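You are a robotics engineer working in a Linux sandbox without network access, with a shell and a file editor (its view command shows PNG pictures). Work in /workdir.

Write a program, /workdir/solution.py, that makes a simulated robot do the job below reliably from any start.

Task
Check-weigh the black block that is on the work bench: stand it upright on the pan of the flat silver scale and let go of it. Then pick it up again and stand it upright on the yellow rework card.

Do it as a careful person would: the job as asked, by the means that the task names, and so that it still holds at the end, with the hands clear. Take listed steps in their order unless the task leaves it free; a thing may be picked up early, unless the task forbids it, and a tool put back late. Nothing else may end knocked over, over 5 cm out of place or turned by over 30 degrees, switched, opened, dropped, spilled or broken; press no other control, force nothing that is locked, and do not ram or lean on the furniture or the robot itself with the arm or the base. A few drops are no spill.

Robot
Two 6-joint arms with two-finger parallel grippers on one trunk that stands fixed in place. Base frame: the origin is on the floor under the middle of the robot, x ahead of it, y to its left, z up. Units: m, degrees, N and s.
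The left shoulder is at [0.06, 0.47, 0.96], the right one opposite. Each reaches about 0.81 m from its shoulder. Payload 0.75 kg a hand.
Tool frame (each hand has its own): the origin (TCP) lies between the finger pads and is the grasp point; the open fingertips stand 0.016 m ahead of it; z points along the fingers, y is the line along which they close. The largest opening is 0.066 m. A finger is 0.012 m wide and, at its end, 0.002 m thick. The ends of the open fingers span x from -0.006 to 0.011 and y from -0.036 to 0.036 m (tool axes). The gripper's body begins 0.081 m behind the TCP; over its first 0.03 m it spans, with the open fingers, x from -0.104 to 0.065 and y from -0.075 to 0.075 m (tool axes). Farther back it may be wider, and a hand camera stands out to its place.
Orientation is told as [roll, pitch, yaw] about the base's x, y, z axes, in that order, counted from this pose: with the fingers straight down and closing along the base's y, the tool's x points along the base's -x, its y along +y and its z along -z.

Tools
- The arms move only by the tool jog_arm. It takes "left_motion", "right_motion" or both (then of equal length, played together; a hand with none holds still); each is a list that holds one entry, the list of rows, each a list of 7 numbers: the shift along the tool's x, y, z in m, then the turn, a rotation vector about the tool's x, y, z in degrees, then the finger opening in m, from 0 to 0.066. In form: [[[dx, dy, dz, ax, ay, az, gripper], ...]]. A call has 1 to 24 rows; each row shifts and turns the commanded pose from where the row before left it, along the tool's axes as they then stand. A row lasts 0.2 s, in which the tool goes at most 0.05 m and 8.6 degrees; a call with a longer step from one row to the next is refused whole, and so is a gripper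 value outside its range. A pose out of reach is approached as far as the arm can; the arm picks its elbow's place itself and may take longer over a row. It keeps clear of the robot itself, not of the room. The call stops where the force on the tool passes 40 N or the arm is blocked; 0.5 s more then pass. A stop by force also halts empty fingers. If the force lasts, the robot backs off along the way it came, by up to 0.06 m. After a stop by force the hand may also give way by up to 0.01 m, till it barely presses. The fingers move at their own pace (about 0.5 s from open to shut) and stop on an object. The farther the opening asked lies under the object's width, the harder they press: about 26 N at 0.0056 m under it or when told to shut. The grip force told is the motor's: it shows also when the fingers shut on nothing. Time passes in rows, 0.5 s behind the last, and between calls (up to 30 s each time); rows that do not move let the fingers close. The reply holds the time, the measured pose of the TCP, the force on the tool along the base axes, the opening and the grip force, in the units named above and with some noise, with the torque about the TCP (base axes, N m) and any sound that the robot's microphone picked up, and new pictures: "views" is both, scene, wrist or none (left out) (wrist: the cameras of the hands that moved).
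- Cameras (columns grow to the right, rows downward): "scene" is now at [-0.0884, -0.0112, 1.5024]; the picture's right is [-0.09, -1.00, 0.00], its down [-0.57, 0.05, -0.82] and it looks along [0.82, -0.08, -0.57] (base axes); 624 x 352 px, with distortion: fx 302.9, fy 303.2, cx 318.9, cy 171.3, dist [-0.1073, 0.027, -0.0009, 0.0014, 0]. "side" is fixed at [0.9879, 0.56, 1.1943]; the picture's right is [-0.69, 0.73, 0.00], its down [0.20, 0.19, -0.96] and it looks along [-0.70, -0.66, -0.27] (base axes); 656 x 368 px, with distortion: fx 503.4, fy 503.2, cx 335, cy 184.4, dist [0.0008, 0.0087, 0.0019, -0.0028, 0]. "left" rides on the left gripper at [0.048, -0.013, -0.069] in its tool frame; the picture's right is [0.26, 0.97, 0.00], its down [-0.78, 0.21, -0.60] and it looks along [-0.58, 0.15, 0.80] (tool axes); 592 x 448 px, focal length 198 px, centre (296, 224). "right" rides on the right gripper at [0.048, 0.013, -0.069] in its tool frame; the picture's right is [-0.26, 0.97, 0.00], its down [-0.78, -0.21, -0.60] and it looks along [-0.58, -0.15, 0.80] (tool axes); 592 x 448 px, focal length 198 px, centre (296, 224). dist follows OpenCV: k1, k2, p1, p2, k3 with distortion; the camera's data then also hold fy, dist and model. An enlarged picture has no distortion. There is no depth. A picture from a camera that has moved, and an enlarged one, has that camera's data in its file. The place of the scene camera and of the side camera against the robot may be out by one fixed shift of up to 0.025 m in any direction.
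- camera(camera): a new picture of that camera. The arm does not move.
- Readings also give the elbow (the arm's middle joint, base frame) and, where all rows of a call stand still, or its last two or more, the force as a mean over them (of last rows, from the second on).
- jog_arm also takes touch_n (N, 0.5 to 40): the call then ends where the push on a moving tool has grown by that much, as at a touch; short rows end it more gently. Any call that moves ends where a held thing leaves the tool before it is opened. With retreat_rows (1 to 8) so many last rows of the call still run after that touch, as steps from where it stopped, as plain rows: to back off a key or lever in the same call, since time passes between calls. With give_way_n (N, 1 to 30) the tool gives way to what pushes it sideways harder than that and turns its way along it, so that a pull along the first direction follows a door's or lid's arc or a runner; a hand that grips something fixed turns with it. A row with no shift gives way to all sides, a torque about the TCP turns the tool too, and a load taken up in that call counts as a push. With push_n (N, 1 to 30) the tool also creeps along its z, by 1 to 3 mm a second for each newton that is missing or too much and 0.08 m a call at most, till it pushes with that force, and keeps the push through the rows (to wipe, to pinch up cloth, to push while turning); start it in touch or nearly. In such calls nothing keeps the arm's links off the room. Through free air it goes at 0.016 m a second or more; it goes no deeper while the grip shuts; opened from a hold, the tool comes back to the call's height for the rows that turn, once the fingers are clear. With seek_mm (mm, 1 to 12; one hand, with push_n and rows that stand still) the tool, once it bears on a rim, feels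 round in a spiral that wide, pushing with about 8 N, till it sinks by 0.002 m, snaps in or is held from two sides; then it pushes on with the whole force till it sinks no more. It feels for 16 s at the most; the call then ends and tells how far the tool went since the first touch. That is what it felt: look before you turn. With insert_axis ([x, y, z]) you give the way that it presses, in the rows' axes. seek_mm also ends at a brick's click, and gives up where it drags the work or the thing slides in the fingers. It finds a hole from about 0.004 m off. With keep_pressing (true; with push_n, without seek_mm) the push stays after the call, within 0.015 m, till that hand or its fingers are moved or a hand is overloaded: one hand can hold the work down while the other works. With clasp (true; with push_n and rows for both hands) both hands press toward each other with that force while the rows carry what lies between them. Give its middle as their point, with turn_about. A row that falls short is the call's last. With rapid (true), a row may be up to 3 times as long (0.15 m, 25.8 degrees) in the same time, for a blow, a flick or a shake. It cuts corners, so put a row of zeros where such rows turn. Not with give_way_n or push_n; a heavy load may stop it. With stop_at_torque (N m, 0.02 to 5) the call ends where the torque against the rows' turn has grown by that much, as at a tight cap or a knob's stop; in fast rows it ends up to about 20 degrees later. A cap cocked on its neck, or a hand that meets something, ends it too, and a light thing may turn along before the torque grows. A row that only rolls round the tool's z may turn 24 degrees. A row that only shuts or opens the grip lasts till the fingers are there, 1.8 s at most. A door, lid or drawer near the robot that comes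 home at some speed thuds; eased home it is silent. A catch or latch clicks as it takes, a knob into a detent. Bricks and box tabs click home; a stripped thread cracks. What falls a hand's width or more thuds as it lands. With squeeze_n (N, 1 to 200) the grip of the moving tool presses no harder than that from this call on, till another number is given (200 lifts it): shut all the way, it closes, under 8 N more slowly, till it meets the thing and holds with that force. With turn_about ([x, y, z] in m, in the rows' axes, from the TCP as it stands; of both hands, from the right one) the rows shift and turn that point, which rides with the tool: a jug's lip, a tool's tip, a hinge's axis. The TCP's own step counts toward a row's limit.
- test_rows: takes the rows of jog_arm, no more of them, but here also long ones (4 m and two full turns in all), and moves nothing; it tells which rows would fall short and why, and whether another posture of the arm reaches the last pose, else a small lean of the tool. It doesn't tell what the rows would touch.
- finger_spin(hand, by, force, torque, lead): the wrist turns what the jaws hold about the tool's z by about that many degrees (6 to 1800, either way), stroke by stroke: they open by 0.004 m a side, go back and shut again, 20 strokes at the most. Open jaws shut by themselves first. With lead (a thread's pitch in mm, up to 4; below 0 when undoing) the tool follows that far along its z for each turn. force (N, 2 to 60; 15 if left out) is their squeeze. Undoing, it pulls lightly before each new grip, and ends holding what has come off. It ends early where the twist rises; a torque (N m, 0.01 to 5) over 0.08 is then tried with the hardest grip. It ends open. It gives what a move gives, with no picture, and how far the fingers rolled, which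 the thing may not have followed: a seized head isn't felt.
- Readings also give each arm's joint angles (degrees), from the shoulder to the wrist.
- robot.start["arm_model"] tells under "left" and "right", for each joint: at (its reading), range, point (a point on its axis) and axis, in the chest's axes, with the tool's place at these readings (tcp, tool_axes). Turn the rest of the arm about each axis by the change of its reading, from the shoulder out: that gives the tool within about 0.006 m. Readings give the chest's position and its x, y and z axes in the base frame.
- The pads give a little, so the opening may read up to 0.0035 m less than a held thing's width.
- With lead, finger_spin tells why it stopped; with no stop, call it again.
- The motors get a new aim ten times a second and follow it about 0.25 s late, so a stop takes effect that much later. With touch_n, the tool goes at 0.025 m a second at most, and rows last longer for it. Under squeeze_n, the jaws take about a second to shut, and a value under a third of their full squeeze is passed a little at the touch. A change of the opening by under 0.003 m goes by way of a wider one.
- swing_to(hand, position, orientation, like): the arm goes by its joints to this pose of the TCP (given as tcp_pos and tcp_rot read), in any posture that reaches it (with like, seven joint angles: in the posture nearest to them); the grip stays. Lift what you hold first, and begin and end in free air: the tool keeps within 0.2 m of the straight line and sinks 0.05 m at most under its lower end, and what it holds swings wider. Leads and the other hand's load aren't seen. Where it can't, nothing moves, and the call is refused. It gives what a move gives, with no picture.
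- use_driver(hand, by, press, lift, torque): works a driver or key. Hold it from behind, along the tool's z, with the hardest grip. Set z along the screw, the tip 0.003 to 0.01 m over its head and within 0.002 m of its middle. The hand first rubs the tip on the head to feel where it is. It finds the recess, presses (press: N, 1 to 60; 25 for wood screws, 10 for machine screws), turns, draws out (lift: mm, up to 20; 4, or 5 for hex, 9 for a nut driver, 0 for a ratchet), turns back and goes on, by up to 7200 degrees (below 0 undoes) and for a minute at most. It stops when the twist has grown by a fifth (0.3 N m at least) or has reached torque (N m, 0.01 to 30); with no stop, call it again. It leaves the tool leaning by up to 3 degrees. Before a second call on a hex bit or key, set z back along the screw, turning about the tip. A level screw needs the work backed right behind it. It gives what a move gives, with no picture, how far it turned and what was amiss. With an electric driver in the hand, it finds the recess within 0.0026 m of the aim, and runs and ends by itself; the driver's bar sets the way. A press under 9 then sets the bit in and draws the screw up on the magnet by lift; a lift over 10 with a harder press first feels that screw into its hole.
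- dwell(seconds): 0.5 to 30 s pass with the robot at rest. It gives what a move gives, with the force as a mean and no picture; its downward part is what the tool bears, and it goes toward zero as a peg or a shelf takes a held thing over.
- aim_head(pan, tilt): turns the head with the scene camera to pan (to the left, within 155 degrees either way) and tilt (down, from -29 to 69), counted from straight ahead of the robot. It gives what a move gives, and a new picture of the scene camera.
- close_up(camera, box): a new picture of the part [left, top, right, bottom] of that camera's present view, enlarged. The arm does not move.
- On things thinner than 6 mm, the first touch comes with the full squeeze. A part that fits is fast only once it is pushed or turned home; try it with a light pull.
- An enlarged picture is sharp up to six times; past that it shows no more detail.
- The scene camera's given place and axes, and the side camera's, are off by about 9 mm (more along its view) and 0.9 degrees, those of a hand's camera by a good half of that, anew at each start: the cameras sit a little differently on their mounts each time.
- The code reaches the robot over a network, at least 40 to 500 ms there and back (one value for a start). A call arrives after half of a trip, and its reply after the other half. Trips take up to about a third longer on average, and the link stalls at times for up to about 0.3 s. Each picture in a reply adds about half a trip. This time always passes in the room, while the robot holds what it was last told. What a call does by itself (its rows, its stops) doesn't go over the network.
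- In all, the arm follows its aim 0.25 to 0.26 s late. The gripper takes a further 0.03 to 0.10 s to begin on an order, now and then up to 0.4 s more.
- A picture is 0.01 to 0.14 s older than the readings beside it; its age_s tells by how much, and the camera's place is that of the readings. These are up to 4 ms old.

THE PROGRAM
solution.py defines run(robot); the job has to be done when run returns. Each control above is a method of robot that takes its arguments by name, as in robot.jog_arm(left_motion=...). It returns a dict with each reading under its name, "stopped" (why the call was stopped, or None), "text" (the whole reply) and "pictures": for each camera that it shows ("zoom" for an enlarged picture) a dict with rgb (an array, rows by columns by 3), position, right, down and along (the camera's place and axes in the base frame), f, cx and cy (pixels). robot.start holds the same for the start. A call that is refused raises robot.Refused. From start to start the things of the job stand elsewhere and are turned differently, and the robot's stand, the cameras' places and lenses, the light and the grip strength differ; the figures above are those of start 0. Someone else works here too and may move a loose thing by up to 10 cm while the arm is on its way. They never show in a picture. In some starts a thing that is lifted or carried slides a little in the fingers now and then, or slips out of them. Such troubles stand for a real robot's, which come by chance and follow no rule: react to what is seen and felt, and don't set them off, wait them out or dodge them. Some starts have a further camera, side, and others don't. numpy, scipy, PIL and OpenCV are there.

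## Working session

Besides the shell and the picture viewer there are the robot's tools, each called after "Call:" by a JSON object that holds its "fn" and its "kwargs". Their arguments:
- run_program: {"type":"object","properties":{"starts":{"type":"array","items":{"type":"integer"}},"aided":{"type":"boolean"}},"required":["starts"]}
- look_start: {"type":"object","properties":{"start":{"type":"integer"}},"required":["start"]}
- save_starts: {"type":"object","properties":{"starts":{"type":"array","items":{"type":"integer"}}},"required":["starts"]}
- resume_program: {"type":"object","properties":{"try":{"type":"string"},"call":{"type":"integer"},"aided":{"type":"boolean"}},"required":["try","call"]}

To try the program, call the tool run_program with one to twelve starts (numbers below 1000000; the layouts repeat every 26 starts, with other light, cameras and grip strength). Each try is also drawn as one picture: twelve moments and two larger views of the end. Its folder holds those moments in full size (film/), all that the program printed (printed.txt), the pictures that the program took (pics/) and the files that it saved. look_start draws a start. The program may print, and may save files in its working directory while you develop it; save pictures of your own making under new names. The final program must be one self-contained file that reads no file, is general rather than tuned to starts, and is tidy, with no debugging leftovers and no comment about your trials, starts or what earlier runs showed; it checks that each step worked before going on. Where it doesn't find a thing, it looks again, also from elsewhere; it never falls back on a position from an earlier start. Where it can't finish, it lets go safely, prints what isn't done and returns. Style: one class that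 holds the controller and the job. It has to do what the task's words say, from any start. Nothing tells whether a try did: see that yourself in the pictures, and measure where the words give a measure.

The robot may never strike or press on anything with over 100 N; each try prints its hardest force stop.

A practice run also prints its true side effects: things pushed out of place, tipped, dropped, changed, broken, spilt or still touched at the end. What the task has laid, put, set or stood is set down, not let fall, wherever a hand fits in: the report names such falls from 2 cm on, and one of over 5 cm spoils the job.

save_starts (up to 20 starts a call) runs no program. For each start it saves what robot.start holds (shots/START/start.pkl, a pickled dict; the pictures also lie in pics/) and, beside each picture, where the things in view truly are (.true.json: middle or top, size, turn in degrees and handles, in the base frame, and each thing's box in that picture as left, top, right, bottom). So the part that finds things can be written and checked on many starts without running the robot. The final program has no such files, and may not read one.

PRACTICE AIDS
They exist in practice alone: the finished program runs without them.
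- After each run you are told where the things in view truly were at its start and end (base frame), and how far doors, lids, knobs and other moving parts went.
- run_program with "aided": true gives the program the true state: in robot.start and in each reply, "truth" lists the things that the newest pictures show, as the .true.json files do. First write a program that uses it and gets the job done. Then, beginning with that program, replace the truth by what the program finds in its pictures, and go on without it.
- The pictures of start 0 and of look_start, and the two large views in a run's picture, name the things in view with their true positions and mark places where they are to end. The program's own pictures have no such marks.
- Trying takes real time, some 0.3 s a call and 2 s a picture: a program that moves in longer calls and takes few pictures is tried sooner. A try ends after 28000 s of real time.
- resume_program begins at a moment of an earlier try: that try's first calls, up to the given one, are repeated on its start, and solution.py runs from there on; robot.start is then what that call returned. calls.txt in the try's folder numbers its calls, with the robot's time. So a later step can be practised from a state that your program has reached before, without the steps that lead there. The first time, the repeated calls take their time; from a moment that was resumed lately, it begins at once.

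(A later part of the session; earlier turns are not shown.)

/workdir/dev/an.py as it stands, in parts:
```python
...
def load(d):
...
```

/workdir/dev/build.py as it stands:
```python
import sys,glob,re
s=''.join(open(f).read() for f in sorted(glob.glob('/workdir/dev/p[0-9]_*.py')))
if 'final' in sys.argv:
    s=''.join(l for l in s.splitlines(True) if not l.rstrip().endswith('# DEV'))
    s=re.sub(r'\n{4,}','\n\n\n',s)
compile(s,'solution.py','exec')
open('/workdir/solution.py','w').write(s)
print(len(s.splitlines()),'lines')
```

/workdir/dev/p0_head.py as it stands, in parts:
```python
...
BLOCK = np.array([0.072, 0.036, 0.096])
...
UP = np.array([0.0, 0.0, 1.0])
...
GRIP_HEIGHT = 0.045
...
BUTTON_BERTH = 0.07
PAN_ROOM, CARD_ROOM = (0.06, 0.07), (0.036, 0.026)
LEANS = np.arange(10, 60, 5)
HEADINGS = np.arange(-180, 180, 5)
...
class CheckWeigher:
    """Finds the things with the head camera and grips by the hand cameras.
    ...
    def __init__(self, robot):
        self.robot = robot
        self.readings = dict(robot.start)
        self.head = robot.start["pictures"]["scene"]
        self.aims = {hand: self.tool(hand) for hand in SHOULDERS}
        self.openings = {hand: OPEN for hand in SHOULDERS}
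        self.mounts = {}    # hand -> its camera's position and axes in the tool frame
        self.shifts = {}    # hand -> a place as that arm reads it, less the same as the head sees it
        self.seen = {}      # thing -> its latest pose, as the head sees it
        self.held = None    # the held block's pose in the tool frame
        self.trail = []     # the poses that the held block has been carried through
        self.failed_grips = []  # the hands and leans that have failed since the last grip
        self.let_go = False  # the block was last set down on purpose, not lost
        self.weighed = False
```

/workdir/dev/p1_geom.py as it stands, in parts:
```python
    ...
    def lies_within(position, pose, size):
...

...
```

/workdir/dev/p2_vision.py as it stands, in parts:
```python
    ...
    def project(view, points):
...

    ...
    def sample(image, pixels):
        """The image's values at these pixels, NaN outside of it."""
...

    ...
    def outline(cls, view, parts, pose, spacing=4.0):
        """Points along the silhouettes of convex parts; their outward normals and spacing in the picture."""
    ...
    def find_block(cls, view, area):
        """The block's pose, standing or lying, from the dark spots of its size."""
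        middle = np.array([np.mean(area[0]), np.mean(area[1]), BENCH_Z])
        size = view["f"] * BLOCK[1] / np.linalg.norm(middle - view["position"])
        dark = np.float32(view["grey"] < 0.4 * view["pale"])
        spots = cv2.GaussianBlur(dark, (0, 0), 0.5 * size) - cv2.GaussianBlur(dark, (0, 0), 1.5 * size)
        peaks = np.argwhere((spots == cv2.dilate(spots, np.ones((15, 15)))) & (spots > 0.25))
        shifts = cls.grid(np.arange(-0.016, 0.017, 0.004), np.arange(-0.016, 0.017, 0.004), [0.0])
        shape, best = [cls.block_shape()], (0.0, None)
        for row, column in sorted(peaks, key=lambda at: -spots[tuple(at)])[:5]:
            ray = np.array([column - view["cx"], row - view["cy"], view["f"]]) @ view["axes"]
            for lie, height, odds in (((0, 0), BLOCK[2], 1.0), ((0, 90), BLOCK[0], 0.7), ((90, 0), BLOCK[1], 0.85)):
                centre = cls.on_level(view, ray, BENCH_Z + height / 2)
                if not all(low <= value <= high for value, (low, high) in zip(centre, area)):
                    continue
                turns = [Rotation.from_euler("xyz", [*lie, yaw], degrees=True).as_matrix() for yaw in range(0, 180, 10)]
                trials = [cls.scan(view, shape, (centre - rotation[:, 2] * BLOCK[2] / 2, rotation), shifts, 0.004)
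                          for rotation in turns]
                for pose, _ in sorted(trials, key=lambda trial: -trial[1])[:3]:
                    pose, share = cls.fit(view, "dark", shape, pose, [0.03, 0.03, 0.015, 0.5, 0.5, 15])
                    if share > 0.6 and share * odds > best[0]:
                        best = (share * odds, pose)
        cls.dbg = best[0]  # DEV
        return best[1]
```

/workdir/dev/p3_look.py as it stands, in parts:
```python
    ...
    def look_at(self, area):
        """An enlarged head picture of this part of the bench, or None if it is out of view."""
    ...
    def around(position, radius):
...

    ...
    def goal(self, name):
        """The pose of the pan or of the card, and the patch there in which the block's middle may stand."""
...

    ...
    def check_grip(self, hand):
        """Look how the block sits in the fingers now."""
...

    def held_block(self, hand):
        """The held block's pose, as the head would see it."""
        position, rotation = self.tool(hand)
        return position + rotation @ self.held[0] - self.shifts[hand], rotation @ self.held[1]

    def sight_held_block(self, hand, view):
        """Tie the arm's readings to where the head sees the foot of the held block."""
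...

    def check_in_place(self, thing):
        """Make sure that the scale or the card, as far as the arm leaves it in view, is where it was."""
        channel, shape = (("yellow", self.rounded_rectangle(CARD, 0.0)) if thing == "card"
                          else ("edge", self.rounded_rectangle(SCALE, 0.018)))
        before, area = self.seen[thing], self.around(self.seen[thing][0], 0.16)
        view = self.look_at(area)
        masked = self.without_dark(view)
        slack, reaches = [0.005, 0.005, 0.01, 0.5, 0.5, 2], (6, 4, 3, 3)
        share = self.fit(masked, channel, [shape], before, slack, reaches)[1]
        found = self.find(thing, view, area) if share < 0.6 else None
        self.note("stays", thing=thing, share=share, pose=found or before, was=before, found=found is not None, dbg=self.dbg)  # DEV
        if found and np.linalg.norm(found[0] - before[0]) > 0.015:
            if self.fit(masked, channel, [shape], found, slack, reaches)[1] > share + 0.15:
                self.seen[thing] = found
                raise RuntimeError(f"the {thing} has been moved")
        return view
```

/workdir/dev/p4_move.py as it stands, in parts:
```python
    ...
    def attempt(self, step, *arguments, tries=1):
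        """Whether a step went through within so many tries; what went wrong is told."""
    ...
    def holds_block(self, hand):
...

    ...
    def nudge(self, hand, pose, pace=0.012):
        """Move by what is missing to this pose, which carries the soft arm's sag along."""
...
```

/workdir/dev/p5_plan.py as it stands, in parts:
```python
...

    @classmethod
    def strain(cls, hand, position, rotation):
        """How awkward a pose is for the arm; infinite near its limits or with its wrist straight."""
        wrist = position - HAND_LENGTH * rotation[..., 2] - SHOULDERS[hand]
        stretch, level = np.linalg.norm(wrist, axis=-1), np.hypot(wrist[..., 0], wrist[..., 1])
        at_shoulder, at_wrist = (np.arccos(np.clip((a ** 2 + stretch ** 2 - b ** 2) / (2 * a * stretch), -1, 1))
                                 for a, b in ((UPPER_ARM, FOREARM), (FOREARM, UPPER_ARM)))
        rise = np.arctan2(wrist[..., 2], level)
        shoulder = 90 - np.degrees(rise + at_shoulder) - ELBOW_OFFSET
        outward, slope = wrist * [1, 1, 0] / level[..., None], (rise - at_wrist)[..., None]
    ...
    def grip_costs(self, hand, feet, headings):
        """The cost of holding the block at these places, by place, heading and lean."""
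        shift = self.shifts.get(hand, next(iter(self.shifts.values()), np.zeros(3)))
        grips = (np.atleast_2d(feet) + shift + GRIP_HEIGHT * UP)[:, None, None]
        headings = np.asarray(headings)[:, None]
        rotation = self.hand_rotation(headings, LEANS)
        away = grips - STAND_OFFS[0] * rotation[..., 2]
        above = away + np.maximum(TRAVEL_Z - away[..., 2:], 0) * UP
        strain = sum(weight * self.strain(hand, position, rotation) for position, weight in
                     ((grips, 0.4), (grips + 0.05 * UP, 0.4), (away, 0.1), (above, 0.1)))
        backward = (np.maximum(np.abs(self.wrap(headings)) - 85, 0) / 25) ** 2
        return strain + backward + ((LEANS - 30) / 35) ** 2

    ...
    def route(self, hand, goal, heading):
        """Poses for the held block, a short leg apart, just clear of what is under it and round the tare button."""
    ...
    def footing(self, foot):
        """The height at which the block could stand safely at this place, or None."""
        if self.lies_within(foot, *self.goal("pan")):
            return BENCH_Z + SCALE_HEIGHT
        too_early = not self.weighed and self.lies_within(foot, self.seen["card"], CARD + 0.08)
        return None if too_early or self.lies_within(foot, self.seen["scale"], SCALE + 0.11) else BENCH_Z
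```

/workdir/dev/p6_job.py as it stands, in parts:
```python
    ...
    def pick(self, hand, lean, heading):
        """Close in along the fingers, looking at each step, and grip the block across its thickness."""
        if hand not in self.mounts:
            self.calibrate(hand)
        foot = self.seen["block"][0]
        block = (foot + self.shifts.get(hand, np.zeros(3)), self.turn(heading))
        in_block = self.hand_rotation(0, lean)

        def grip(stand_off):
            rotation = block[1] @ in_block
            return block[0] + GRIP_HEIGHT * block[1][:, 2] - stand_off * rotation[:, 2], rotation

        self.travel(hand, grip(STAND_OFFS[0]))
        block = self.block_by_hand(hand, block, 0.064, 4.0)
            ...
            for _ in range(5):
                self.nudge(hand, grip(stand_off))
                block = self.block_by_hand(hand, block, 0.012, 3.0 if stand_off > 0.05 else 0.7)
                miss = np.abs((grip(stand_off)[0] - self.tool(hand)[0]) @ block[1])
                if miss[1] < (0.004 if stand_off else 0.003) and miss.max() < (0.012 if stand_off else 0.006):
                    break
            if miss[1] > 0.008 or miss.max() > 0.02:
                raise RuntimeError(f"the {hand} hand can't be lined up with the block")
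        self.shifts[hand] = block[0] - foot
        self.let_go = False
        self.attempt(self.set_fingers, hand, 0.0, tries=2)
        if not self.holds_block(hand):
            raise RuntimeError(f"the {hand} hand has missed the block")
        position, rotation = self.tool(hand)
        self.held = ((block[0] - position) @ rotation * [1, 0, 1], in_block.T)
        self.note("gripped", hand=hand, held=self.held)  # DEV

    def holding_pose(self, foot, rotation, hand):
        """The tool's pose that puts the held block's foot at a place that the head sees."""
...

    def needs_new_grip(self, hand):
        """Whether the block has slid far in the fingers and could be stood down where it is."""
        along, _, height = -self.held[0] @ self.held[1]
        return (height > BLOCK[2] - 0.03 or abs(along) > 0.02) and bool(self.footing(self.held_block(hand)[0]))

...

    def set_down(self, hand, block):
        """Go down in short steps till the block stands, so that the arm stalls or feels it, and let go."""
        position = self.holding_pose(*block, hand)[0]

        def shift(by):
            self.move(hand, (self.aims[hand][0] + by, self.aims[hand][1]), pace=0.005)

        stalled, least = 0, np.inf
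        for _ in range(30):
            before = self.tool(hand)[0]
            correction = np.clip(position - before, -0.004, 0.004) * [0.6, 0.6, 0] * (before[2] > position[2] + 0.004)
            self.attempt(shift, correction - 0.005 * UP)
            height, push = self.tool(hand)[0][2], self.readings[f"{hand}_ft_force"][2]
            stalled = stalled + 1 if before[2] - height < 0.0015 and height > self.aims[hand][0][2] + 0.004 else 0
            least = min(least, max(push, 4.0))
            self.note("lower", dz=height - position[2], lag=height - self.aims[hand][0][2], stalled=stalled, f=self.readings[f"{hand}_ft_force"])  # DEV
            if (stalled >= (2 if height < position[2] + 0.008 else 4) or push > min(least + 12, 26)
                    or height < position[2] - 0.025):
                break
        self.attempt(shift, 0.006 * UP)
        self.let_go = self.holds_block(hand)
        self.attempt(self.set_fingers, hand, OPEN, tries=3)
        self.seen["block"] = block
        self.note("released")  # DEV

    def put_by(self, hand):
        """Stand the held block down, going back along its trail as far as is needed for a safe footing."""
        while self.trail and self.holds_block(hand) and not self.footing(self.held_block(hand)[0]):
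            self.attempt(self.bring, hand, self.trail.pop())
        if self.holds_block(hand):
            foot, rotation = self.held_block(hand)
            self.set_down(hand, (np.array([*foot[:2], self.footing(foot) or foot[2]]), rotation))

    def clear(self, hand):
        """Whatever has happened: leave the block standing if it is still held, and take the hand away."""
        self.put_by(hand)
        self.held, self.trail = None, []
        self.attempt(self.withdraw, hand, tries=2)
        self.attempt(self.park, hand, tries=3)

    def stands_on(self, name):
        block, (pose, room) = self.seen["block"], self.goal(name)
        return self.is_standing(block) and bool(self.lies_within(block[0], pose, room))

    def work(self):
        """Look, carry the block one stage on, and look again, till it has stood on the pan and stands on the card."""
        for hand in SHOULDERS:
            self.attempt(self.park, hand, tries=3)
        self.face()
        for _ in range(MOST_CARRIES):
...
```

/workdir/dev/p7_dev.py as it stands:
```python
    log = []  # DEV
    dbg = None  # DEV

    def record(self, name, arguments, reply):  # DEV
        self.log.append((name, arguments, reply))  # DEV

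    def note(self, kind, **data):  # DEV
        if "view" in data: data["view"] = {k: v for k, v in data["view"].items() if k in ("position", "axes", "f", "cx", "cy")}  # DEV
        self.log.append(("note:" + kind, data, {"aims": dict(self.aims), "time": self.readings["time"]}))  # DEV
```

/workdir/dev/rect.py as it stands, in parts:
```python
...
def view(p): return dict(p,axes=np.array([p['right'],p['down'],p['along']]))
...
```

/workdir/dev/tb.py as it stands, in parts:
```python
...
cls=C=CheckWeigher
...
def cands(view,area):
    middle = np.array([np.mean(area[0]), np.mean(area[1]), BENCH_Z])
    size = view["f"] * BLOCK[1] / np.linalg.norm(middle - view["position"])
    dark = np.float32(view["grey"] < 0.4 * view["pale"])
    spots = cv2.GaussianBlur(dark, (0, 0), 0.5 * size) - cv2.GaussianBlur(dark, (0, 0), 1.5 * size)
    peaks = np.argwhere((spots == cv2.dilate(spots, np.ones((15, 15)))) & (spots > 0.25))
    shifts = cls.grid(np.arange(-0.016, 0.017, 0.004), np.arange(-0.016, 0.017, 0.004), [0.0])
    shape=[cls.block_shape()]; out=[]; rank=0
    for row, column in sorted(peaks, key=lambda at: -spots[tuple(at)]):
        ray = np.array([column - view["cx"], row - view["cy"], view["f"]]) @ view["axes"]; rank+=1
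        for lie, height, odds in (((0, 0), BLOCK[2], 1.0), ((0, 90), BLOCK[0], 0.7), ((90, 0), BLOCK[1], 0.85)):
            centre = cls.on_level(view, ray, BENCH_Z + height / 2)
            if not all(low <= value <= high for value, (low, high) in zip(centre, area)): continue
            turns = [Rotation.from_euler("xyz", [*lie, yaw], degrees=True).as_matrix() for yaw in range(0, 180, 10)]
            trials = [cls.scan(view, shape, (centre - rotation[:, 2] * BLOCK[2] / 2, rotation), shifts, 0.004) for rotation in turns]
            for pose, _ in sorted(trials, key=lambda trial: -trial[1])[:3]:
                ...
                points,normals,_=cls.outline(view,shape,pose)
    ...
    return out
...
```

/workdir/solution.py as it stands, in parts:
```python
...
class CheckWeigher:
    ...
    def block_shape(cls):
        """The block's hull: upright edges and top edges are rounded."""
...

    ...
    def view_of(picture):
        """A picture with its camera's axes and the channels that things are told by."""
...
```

```bash
cd /workdir; sed -i 's/<0.07$/<0.11/' dev/tb.py; M=i python3 dev/tb.py runs/007_* runs/008_* runs/009_* runs/010_* | head -7
python3 - <<'EOF'
def sub(f,a,b):
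    s=open(f).read(); assert s.count(a)==1,(f,a,s.count(a)); open(f,'w').write(s.replace(a,b))
sub('dev/p2_vision.py','''                    if share > 0.6 and share * odds > best[0]:
                        best = (share * odds, pose)
''','''                    framed = cls.framed_share(view, shape, pose, size / 4)
                    if framed > 0.5 and share > 0.4 and (share + framed) * odds > best[0]:
                        best = ((share + framed) * odds, pose)
''')
sub('dev/p2_vision.py','''BLOCK[1], 0.85)''','''BLOCK[1], 0.8)''')
sub('dev/p2_vision.py','''    @classmethod
    def find_block(''','''    @classmethod
    def framed_share(cls, view, shape, pose, gap):
        """The share of a silhouette that is dark within and as light as the bench without."""
        points, normals, _ = cls.outline(view, shape, pose)
        inner, outer = (cls.sample(view["grey"], cls.project(view, points) + side * gap * normals[None]) for side in (-1, 1))
        return np.mean((inner < 0.45 * view["pale"]) & (outer > 0.55 * view["pale"]))

    @classmethod
    def find_block(''')
# nearest footing after a slide
sub('dev/p0_head.py','PAN_ROOM, CARD_ROOM = (0.06, 0.07), (0.036, 0.026)','PAN_ROOM, CARD_ROOM = (0.06, 0.07), (0.036, 0.026)\nPAN_FOOTING = (0.1, 0.1)')
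sub('dev/p0_head.py','self.trail = []     # the poses that the held block has been carried through','self.way = []       # the poses that the held block is being carried through')
sub('dev/p5_plan.py','self.lies_within(foot, *self.goal("pan"))','self.lies_within(foot, self.goal("pan")[0], PAN_FOOTING)')
s=open('dev/p6_job.py').read()
a=s.index('    def needs_new_grip('); b=s.index('    def set_down(')
s=s[:a]+'''    def has_slid(self):
        """Whether the block sits so far from where it was gripped that it needs a new grip."""
        along, _, height = -self.held[0] @ self.held[1]
        return height > BLOCK[2] - 0.03 or abs(along) > 0.02

    def bring(self, hand, pose, tolerance=0.02):
        """Move the held block to a pose, looking after each try whether it has slid."""
        for _ in range(5):
            self.nudge(hand, self.holding_pose(*pose, hand))
            self.check_grip(hand)
            foot = self.held_block(hand)[0]
            miss = foot - pose[0]
            if (self.has_slid() and self.footing(foot)) or (np.hypot(*miss[:2]) < tolerance and -0.007 < miss[2] < 0.012):
                return

    def carry(self, hand, name, heading, spot):
        """Take the gripped block to its goal, or to a bare spot, and stand it there."""
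        def advance(pose, tolerance):
            self.bring(hand, pose, tolerance)
            if self.has_slid():
                raise RuntimeError(f"the block has slid in the {hand} hand")

        foot = self.goal(name)[0][0] if spot is None else spot
        self.check_in_place("scale")
        self.way = self.route(hand, foot, heading)
        for pose in self.way:
            advance(pose, 0.02)
        rotation = self.way[-1][1]
        for _ in range(3 if spot is None else 0):
            advance((foot + 0.015 * UP, rotation), 0.005)
            self.sight_held_block(hand, self.check_in_place("card" if name == "card" else "scale"))
            if np.hypot(*(self.held_block(hand)[0] - foot)[:2]) < 0.007:
                break
        self.set_down(hand, (foot, rotation))

'''+s[b:]
a=s.index('    def put_by('); b=s.index('    def stands_on(')
s=s[:a]+'''    def put_by(self, hand):
        """Stand the held block down on the nearest safe footing along its way, ahead or behind."""
        if self.way:
            here = int(np.argmin([np.linalg.norm(foot - self.held_block(hand)[0]) for foot, _ in self.way]))
            for pose in min(self.way[here::-1], self.way[here:], key=self.legs_to_footing):
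                if self.holds_block(hand) and not self.footing(self.held_block(hand)[0]):
                    self.attempt(self.bring, hand, pose, 0.012)
        if self.holds_block(hand):
            foot, rotation = self.held_block(hand)
            self.set_down(hand, (np.array([*foot[:2], self.footing(foot) or foot[2]]), rotation))

    def legs_to_footing(self, way):
        """How far along a way the first safe footing lies; the place where it begins comes second best."""
        safe = [bool(self.footing(foot)) for foot, _ in way]
        return next((leg for leg in range(1, len(way)) if safe[leg]), 1.5 if safe[0] else np.inf)

    def clear(self, hand):
        """Whatever has happened: leave the block standing if it is still held, and take the hand away."""
        self.put_by(hand)
        self.held, self.way = None, []
        self.attempt(self.withdraw, hand, tries=2)
        self.attempt(self.park, hand, tries=3)

'''+s[b:]
open('dev/p6_job.py','w').write(s)
EOF
python3 dev/build.py; python3 dev/tl.py runs/010_start{140,277,386,331,113} runs/007_start{2,8} | grep -v "card:\|scale:"
```

```text
155 views; percentiles 0,5,50,95,100 of standing / side / face / elsewhere / rank
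[[0.44 0.73 0.93 0.99 1.  ]
 [0.42 0.45 0.62 1.   1.  ]
 [0.31 0.4  0.68 0.95 0.98]
 [0.   0.   0.   0.39 0.42]
 [1.   1.   1.   2.   4.  ]]
('007_start2', 'c') [0.99 1.   0.41 0.4  1.  ]
959 lines
runs/010_start140
  block: (-12,3,-2)
runs/010_start277
  block: (-18,2,0) (-26,-2,-1) (-26,4,-2)
runs/010_start386
  block: (3,26,-1) (9,36,-1) (3,28,1) (11,32,0)
runs/010_start331
  block: (-12,4,2) (-14,3,-1) (-13,3,1) (-15,5,2)
runs/010_start113
  block: (-17,3,-1) (-18,0,-3) (-18,3,-1)
runs/007_start2
  block: (-0,3,-0) (-2,2,-0)
runs/007_start8
  block: (28,-7,1) (27,-8,-1) (12,-54,-0 LYING)
```

```bash
cd /workdir; cat > dev/ts.py <<'EOF'
import sys,numpy as np
sys.path.insert(0,'/workdir'); sys.path.insert(0,'/workdir/dev')
from an import *
from solution import *
C=CheckWeigher; D=[];F=[];LI=[]
for d in sys.argv[1:]:
    L=load(d); out=[]; prev=None
    for i,(n,a,r) in enumerate(L):
        if n=='note:locate' and a['thing']=='block': blk=a['pose']; pic=[x[2] for x in L[:i] if x[0]=='close_up'][-1]['pictures']['zoom']; base=pic
        if n=='note:by_hand': b=a['pose'][0]
        if n=='note:gripped':
            s=(b-blk[0])*1000
            (F if prev is None else D).append(np.hypot(*(s-(0 if prev is None else prev))[:2])); prev=s
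            pic=next(x[2] for x in L[i:] if x[0]=='close_up')['pictures']['zoom']
            def light(pic,pose):
                v=C.view_of(pic); p,nm,_=C.outline(v,[C.block_shape()],pose); gap=v['f']*0.009/np.linalg.norm(pose[0]-v['position'])
                g=C.sample(v['grey'],C.project(v,p)-gap*nm[None])/v['pale']; return np.mean(g>0.65),np.isfinite(g).mean()
            l=light(pic,blk); m=[light(pic,(blk[0]+0.03*np.array(u),blk[1]))[0] for u in([1,0,0],[0,1,0],[-1,0,0],[0,-1,0])]
            if l[1]>0.9: LI.append([light(base,blk)[0],l[0]]+m)
np.set_printoptions(precision=2)
print('first',np.sort(F).round().tolist()); print('later',np.sort(D).round().tolist()[-15:],len(D))
LI=np.array(LI); print(len(LI)); print(np.percentile(LI,[0,10,25,50,90,100],axis=0).T)
EOF
python3 dev/ts.py runs/007_* runs/008_* runs/009_* runs/010_*
```

```text
Traceback (most recent call last):
  File "/workdir/dev/ts.py", line 14, in <module>
    pic=next(x[2] for x in L[i:] if x[0]=='close_up')['pictures']['zoom']
        ~~~~^^^^^^^^^^^^^^^^^^^^^^^^^^^^^^^^^^^^^^^^^
StopIteration
```

```bash
cd /workdir; python3 dev/ts.py runs/009_* runs/010_*
```

```text
first [6.0, 7.0, 8.0, 8.0, 10.0, 12.0, 13.0, 14.0, 15.0, 16.0, 17.0, 18.0, 20.0, 21.0, 22.0, 36.0, 38.0]
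later [6.0, 6.0, 7.0, 7.0, 8.0, 8.0, 9.0, 9.0, 9.0, 10.0, 10.0, 16.0, 16.0, 18.0, 27.0] 42
18
[[0.   0.   0.   0.   0.01 0.02]
 [0.   0.   0.   0.   0.01 0.01]
 [0.   0.   0.   0.01 0.23 0.23]
 [0.05 0.11 0.13 0.19 0.24 0.45]
 [0.   0.   0.   0.07 0.18 0.24]
 [0.   0.38 0.42 0.44 0.5  0.56]]
```

```bash
cd /workdir; python3 - <<'EOF'
def sub(f,a,b):
    s=open(f).read(); assert s.count(a)==1,(f,a,s.count(a)); open(f,'w').write(s.replace(a,b))
s=open('dev/p2_vision.py').read()
a=s.index('    def framed_share('); b=s.index('    @classmethod\n    def find_block(')
s=s[:a]+'''    def rims(cls, view, block):
        """The brightness, against the bench's, a little within and a little without the block's silhouette."""
        points, normals, _ = cls.outline(view, [cls.block_shape()], block)
        gaps = normals[None] * view["f"] * BLOCK[1] / 4 / np.linalg.norm(block[0] - view["position"])
        return [cls.sample(view["grey"], cls.project(view, points) + side * gaps) / view["pale"] for side in (-1, 1)]

'''+s[b:]
open('dev/p2_vision.py','w').write(s)
sub('dev/p2_vision.py','''                    framed = cls.framed_share(view, shape, pose, size / 4)
''','''                    inner, outer = cls.rims(view, pose)
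                    framed = np.mean((inner < 0.45) & (outer > 0.55))
''')
sub('dev/p6_job.py','''        """How far along a way the first safe footing lies; the place where it begins comes second best."""
        safe = [bool(self.footing(foot)) for foot, _ in way]
        return next((leg for leg in range(1, len(way)) if safe[leg]), 1.5 if safe[0] else np.inf)
''','''        return next((leg for leg, (foot, _) in enumerate(way) if leg and self.footing(foot)), np.inf)
''')
sub('dev/p3_look.py','''    def check_in_place(self, thing):''','''    def check_block_unmoved(self, hand, block):
        """Make sure that the block, as a hand finds it, is still where the head saw it.

        Else its move would pass for the disagreement of head and arm. It has moved if the two
        disagree by more than they can, or if the bench now shows where it was.
        """
        seen = self.seen["block"]
        disagreement = np.hypot(*(block[0] - seen[0] - self.shift_of(hand))[:2])
        inner, _ = self.rims(self.look_at(self.around(seen[0], 0.16)), seen)
        self.note("unmoved", d=disagreement, light=float(np.mean(inner > 0.65)))  # DEV
        if disagreement > (0.03 if self.shifts else 0.045) or np.mean(inner > 0.65) > 0.08:
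            raise RuntimeError("the block seems to have been moved")

    def check_in_place(self, thing):''')
sub('dev/p3_look.py','''    def held_block(self, hand):''','''    def shift_of(self, hand):
        """An arm's disagreement with the head; till it is measured, the other arm's stands in."""
        return self.shifts.get(hand, next(iter(self.shifts.values()), np.zeros(3)))

    def held_block(self, hand):''')
sub('dev/p5_plan.py','''        shift = self.shifts.get(hand, next(iter(self.shifts.values()), np.zeros(3)))
        grips = (np.atleast_2d(feet) + shift + GRIP_HEIGHT * UP)[:, None, None]
''','''        grips = (np.atleast_2d(feet) + self.shift_of(hand) + GRIP_HEIGHT * UP)[:, None, None]
''')
sub('dev/p6_job.py','foot + self.shifts.get(hand, np.zeros(3))','foot + self.shift_of(hand)')
sub('dev/p6_job.py','''        self.shifts[hand] = block[0] - foot
''','''        if not self.failed_grips:
            self.check_block_unmoved(hand, block)
        self.shifts[hand] = block[0] - foot
''')
open('dev/p7_dev.py','w').write('''
    log = []  # DEV
    dbg = None  # DEV

    def record(self, name, arguments, reply):  # DEV
        self.log.append((name, arguments, reply))  # DEV

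    def note(self, kind, **data):  # DEV
        if "view" in data: data["view"] = {k: v for k, v in data["view"].items() if k in ("position", "axes", "f", "cx", "cy")}  # DEV
        self.log.append(("note:" + kind, data, {"aims": dict(self.aims), "time": self.readings["time"]}))  # DEV
'''.replace('\n\n    def','\n    # DEV\n    def').replace('\n    log = []','    # DEV\n    log = []'))
open('dev/fake.txt','w').write('''
# fake moves: the remembered place is wrong by a few centimetres, once per thing
_plan, _locate = CheckWeigher.plan, CheckWeigher.locate
def _fake(self, thing, reach):
    if not hasattr(self, "rng"): self.rng, self.faked = np.random.default_rng(int(abs(self.robot.start["left_tcp_pos"][0]) * 1e5)), set()
    if thing in self.faked: return
    self.faked.add(thing); a = self.rng.uniform(0, 6.28); r = self.rng.uniform(*reach)
    if thing == "block": a = self.rng.uniform(-1.9, 1.9)
    d = np.array([np.cos(a), np.sin(a), 0]) * r
    self.seen[thing] = (self.seen[thing][0] + d, self.seen[thing][1]); print("FAKE", thing, d.round(3))
def plan(self, name):
    _fake(self, "block", (0.03, 0.09))
    carry = _plan(self, name)
    if carry[-1] is None and (name == "card" or getattr(self, "plans", 0) > 0): _fake(self, "card" if name == "card" else "scale", (0.04, 0.09))
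    self.plans = getattr(self, "plans", 0) + 1
    return carry
CheckWeigher.plan = plan
''')
sub('dev/build.py',"compile(s,","if 'fake' in sys.argv: s+=open('/workdir/dev/fake.txt').read()\ncompile(s,")
EOF
python3 dev/build.py fake
```

```text
993 lines
```

Call:
{"fn": "run_program", "kwargs": {"starts": [140,414,441,468,498,524], "aided": true}}

```text
start 140: the program ran to its end; ended at 327 s after 285 calls; force stops 0; side effects: none; picture: runs/011_start140/film.png
truly, at the start (base frame, m): black block middle [0.342, 0.009, 0.898], turned 8.0 degrees; parts scale pan top [0.548, 0.152, 0.868], turned -90.0 degrees; rework card middle [0.446, -0.134, 0.85], turned 177.0 degrees; parts scale tare button middle [0.444, 0.097, 0.869], slid to -0.0 (shut 0.0, open 0.002); parts scale middle [0.53, 0.152, 0.859], turned -90.0 degrees; pivot bush middle [0.678, -0.208, 0.863], turned -50.0 degrees; pivot bush middle [0.677, -0.253, 0.864], turned -76.0 degrees; parts bin middle [0.71, -0.22, 0.885], turned -90.0 degrees; pivot bush middle [0.722, -0.184, 0.864], turned -131.0 degrees; pivot bush middle [0.724, -0.239, 0.864], turned 34.0 degrees
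truly, at the end (base frame, m): black block middle [0.449, -0.128, 0.898], turned 176.0 degrees; parts scale pan top [0.548, 0.152, 0.868], turned -90.0 degrees; rework card middle [0.446, -0.134, 0.85], turned 177.0 degrees; plug gauge middle [0.626, 0.507, 0.856], turned -78.0 degrees; oil cup middle [0.61, -0.62, 0.885], turned -90.0 degrees; stop button middle [0.725, -0.47, 0.943], slid to -0.0 (shut 0.0, open 0.004); line start button middle [0.725, -0.375, 0.943], slid to -0.0 (shut 0.0, open 0.004); reset button middle [0.725, -0.565, 0.943], slid to -0.0 (shut 0.0, open 0.004); parts scale middle [0.53, 0.152, 0.859], turned -90.0 degrees; parts scale tare button middle [0.444, 0.097, 0.869], slid to -0.0 (shut 0.0, open 0.002); emergency stop button middle [0.725, -0.662, 0.965], slid to 0.0 (shut 0.0, open 0.007); pivot bush middle [0.677, -0.253, 0.864], turned -76.0 degrees
truly, parts that move: parts scale tare button slides from 0 (shut) to 2 (open) mm: -0 at the start, -0 to -0 on the way, -0 at the end; stop button slides from 0 (shut) to 4 (open) mm: -0 at the start, -0 to -0 on the way, -0 at the end; line start button slides from 0 (shut) to 4 (open) mm: -0 at the start, -0 to -0 on the way, -0 at the end; emergency stop button slides from 0 (shut) to 7 (open) mm: 0 at the start, 0 to 0 on the way, 0 at the end; reset button slides from 0 (shut) to 4 (open) mm: -0 at the start, -0 to -0 on the way, -0 at the end; far belt button slides from 0 (shut) to 4 (open) mm: -0 at the start, -0 to -0 on the way, -0 at the end
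FAKE block [-0.015  0.065  0.   ]
the block seems to have been moved
FAKE scale [-0.076  0.014  0.   ]
the scale has been moved
FAKE card [-0.009  0.079  0.   ]
the card has been moved
Done: the block was stood on the scale and now stands on the rework card.

start 414: the program ran to its end; ended at 480 s after 349 calls; force stops 0; side effects: none; picture: runs/011_start414/film.png
truly, at the start (base frame, m): black block middle [0.43, -0.156, 0.898], turned -74.0 degrees; parts scale pan top [0.598, 0.126, 0.868], turned -90.0 degrees; rework card middle [0.602, -0.053, 0.85], turned -100.0 degrees; parts scale tare button middle [0.494, 0.071, 0.869], slid to -0.0 (shut 0.0, open 0.002); parts scale middle [0.58, 0.126, 0.859], turned -90.0 degrees
truly, at the end (base frame, m): black block middle [0.608, -0.05, 0.898], turned -129.0 degrees; parts scale pan top [0.598, 0.126, 0.868], turned -90.0 degrees; rework card middle [0.602, -0.053, 0.85], turned -100.0 degrees; oil cup middle [0.66, -0.57, 0.885], turned -90.0 degrees; plug gauge middle [0.676, 0.481, 0.856], turned -78.0 degrees; stop button middle [0.775, -0.42, 0.943], slid to -0.0 (shut 0.0, open 0.004); reset button middle [0.775, -0.515, 0.943], slid to -0.0 (shut 0.0, open 0.004)
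truly, parts that move: parts scale tare button slides from 0 (shut) to 2 (open) mm: -0 at the start, -0 to -0 on the way, -0 at the end; stop button slides from 0 (shut) to 4 (open) mm: -0 at the start, -0 to -0 on the way, -0 at the end; reset button slides from 0 (shut) to 4 (open) mm: -0 at the start, -0 to -0 on the way, -0 at the end; line start button slides from 0 (shut) to 4 (open) mm: -0 at the start, -0 to -0 on the way, -0 at the end; line direction switch turns from -40 (shut) to 40 (open) degrees: -40 at the start, -40 to -40 on the way, -40 at the end
FAKE block [-0.001  0.066  0.   ]
the left arm can't reach that far
FAKE scale [0.083 0.007 0.   ]
the scale has been moved
FAKE card [0.053 0.064 0.   ]
the right arm can't reach that far
Done: the block was stood on the scale and now stands on the rework card.

start 441: the program ran to its end; ended at 363 s after 370 calls; force stops 1, the hardest at 40 N; side effects: none; picture: runs/011_start441/film.png
truly, at the start (base frame, m): black block middle [0.34, 0.128, 0.898], turned 163.0 degrees; parts scale pan top [0.548, 0.212, 0.868], turned -90.0 degrees; rework card middle [0.575, -0.022, 0.85], turned -132.0 degrees; parts scale tare button middle [0.444, 0.157, 0.869], slid to -0.0 (shut 0.0, open 0.002); parts scale middle [0.53, 0.212, 0.859], turned -90.0 degrees; pivot bush middle [0.652, -0.142, 0.863], turned -90.0 degrees; pivot bush middle [0.648, -0.172, 0.863], turned -70.0 degrees
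truly, at the end (base frame, m): black block middle [0.58, -0.028, 0.898], turned 53.0 degrees; parts scale pan top [0.548, 0.212, 0.868], turned -90.0 degrees; rework card middle [0.574, -0.037, 0.85], turned -131.0 degrees; oil cup middle [0.61, -0.57, 0.885], turned -90.0 degrees; parts scale middle [0.53, 0.212, 0.859], turned -90.0 degrees; plug gauge middle [0.626, 0.567, 0.856], turned -78.0 degrees; parts scale tare button middle [0.444, 0.157, 0.869], slid to -0.0 (shut 0.0, open 0.002); stop button middle [0.725, -0.42, 0.943], slid to -0.0 (shut 0.0, open 0.004); reset button middle [0.725, -0.515, 0.943], slid to -0.0 (shut 0.0, open 0.004); line start button middle [0.725, -0.325, 0.943], slid to -0.0 (shut 0.0, open 0.004); emergency stop button middle [0.725, -0.612, 0.965], slid to 0.0 (shut 0.0, open 0.007)
truly, parts that move: parts scale tare button slides from 0 (shut) to 2 (open) mm: -0 at the start, -0 to -0 on the way, -0 at the end; stop button slides from 0 (shut) to 4 (open) mm: -0 at the start, -0 to -0 on the way, -0 at the end; reset button slides from 0 (shut) to 4 (open) mm: -0 at the start, -0 to -0 on the way, -0 at the end; line start button slides from 0 (shut) to 4 (open) mm: -0 at the start, -0 to -0 on the way, -0 at the end; emergency stop button slides from 0 (shut) to 7 (open) mm: 0 at the start, 0 to 0 on the way, 0 at the end; far belt button slides from 0 (shut) to 4 (open) mm: -0 at the start, -0 to -0 on the way, -0 at the end
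FAKE block [ 0.03  -0.006  0.   ]
the block seems to have been moved
FAKE scale [0.072 0.035 0.   ]
the scale has been moved
the block has slid in the left hand
FAKE card [-0.007  0.084  0.   ]
the card has been moved
the right arm can't reach that far
the right arm can't reach that far
the right arm was stopped (stopped in row 3 (right hand): the force on the tool passed its limit at 40 N (the readings are from after the stop); the commanded pose is now the measured one)
Done: the block was stood on the scale and now stands on the rework card.

start 468: the program ran to its end; ended at 293 s after 231 calls; force stops 0; side effects: none; picture: runs/011_start468/film.png
truly, at the start (base frame, m): black block middle [0.452, 0.044, 0.898], turned 142.0 degrees; parts scale pan top [0.509, 0.28, 0.868], turned -90.0 degrees; rework card middle [0.542, 0.061, 0.85], turned -82.0 degrees; parts scale tare button middle [0.405, 0.225, 0.869], slid to -0.0 (shut 0.0, open 0.002); parts scale middle [0.491, 0.28, 0.859], turned -90.0 degrees
truly, at the end (base frame, m): black block middle [0.541, 0.057, 0.898], turned 112.0 degrees; parts scale pan top [0.509, 0.28, 0.868], turned -90.0 degrees; rework card middle [0.543, 0.061, 0.85], turned -82.0 degrees; parts scale middle [0.491, 0.28, 0.859], turned -90.0 degrees; parts scale tare button middle [0.405, 0.225, 0.869], slid to -0.0 (shut 0.0, open 0.002); plug gauge middle [0.587, 0.635, 0.856], turned -78.0 degrees; oil cup middle [0.66, -0.57, 0.885], turned -90.0 degrees; stop button middle [0.775, -0.42, 0.943], slid to -0.0 (shut 0.0, open 0.004)
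truly, parts that move: parts scale tare button slides from 0 (shut) to 2 (open) mm: -0 at the start, -0 to -0 on the way, -0 at the end; stop button slides from 0 (shut) to 4 (open) mm: -0 at the start, -0 to -0 on the way, -0 at the end; reset button slides from 0 (shut) to 4 (open) mm: -0 at the start, -0 to -0 on the way, -0 at the end; line start button slides from 0 (shut) to 4 (open) mm: -0 at the start, -0 to -0 on the way, -0 at the end
FAKE block [0.04  0.032 0.   ]
the block seems to have been moved
FAKE scale [-0.054 -0.053  0.   ]
the scale has been moved
FAKE card [0.048 0.025 0.   ]
the card has been moved
Done: the block was stood on the scale and now stands on the rework card.

start 498: the program ran to its end; ended at 300 s after 267 calls; force stops 0; side effects: none; picture: runs/011_start498/film.png
truly, at the start (base frame, m): black block middle [0.356, 0.087, 0.898], turned 155.0 degrees; parts scale pan top [0.548, 0.127, 0.868], turned -90.0 degrees; rework card middle [0.5, -0.188, 0.85], turned 27.0 degrees; parts scale tare button middle [0.444, 0.072, 0.869], slid to -0.0 (shut 0.0, open 0.002); parts scale middle [0.53, 0.127, 0.859], turned -90.0 degrees; pivot bush middle [0.652, -0.192, 0.863], turned -90.0 degrees; pivot bush middle [0.648, -0.222, 0.863], turned -70.0 degrees; pivot bush middle [0.678, -0.208, 0.863], turned -50.0 degrees; pivot bush middle [0.677, -0.253, 0.864], turned -76.0 degrees; parts bin middle [0.71, -0.22, 0.885], turned -90.0 degrees; pivot bush middle [0.722, -0.184, 0.864], turned -131.0 degrees
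truly, at the end (base frame, m): black block middle [0.506, -0.186, 0.898], turned 30.0 degrees; parts scale pan top [0.548, 0.127, 0.868], turned -90.0 degrees; rework card middle [0.501, -0.189, 0.85], turned 27.0 degrees; plug gauge middle [0.626, 0.482, 0.856], turned -78.0 degrees; oil cup middle [0.61, -0.62, 0.885], turned -90.0 degrees; stop button middle [0.725, -0.47, 0.943], slid to -0.0 (shut 0.0, open 0.004); line start button middle [0.725, -0.375, 0.943], slid to -0.0 (shut 0.0, open 0.004); reset button middle [0.725, -0.565, 0.943], slid to -0.0 (shut 0.0, open 0.004); pivot bush middle [0.648, -0.222, 0.863], turned -70.0 degrees; parts scale middle [0.53, 0.127, 0.859], turned -90.0 degrees; pivot bush middle [0.677, -0.253, 0.864], turned -76.0 degrees; emergency stop button middle [0.725, -0.662, 0.965], slid to 0.0 (shut 0.0, open 0.007)
truly, parts that move: parts scale tare button slides from 0 (shut) to 2 (open) mm: -0 at the start, -0 to -0 on the way, -0 at the end; line start button slides from 0 (shut) to 4 (open) mm: -0 at the start, -0 to -0 on the way, -0 at the end; emergency stop button slides from 0 (shut) to 7 (open) mm: 0 at the start, 0 to 0 on the way, 0 at the end; stop button slides from 0 (shut) to 4 (open) mm: -0 at the start, -0 to -0 on the way, -0 at the end; reset button slides from 0 (shut) to 4 (open) mm: -0 at the start, -0 to -0 on the way, -0 at the end; far belt button slides from 0 (shut) to 4 (open) mm: -0 at the start, -0 to -0 on the way, -0 at the end
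FAKE block [ 0.007 -0.056  0.   ]
the block seems to have been moved
FAKE scale [0.021 0.065 0.   ]
the scale has been moved
FAKE card [ 0.052 -0.025  0.   ]
the card has been moved
Done: the block was stood on the scale and now stands on the rework card.

start 524: the program ran to its end; ended at 315 s after 279 calls; force stops 0; side effects: none; picture: runs/011_start524/film.png
truly, at the start (base frame, m): black block middle [0.356, 0.087, 0.898], turned 155.0 degrees; parts scale pan top [0.548, 0.127, 0.868], turned -90.0 degrees; rework card middle [0.5, -0.188, 0.85], turned 27.0 degrees; parts scale tare button middle [0.444, 0.072, 0.869], slid to -0.0 (shut 0.0, open 0.002); parts scale middle [0.53, 0.127, 0.859], turned -90.0 degrees; pivot bush middle [0.652, -0.192, 0.863], turned -90.0 degrees; pivot bush middle [0.678, -0.208, 0.863], turned -50.0 degrees; pivot bush middle [0.677, -0.253, 0.864], turned -76.0 degrees
truly, at the end (base frame, m): black block middle [0.504, -0.186, 0.898], turned 29.0 degrees; parts scale pan top [0.548, 0.127, 0.868], turned -90.0 degrees; rework card middle [0.5, -0.188, 0.85], turned 27.0 degrees; plug gauge middle [0.626, 0.482, 0.856], turned -78.0 degrees; oil cup middle [0.61, -0.62, 0.885], turned -90.0 degrees; stop button middle [0.725, -0.47, 0.943], slid to -0.0 (shut 0.0, open 0.004); line start button middle [0.725, -0.375, 0.943], slid to -0.0 (shut 0.0, open 0.004); reset button middle [0.725, -0.565, 0.943], slid to -0.0 (shut 0.0, open 0.004); pivot bush middle [0.648, -0.222, 0.863], turned -70.0 degrees; parts scale middle [0.53, 0.127, 0.859], turned -90.0 degrees; pivot bush middle [0.677, -0.253, 0.864], turned -76.0 degrees; emergency stop button middle [0.725, -0.662, 0.965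], slid to 0.0 (shut 0.0, open 0.007)
truly, parts that move: parts scale tare button slides from 0 (shut) to 2 (open) mm: -0 at the start, -0 to -0 on the way, -0 at the end; stop button slides from 0 (shut) to 4 (open) mm: -0 at the start, -0 to -0 on the way, -0 at the end; line start button slides from 0 (shut) to 4 (open) mm: -0 at the start, -0 to -0 on the way, -0 at the end; reset button slides from 0 (shut) to 4 (open) mm: -0 at the start, -0 to -0 on the way, -0 at the end; emergency stop button slides from 0 (shut) to 7 (open) mm: 0 at the start, 0 to 0 on the way, 0 at the end; far belt button slides from 0 (shut) to 4 (open) mm: -0 at the start, -0 to -0 on the way, -0 at the end; near belt button slides from 0 (shut) to 4 (open) mm: -0 at the start, -0 to -0 on the way, -0 at the end
FAKE block [0.045 0.044 0.   ]
the block seems to have been moved
FAKE scale [0.088 0.015 0.   ]
the scale has been moved
FAKE card [-0.003 -0.067  0.   ]
the card has been moved
Done: the block was stood on the scale and now stands on the rework card.
```

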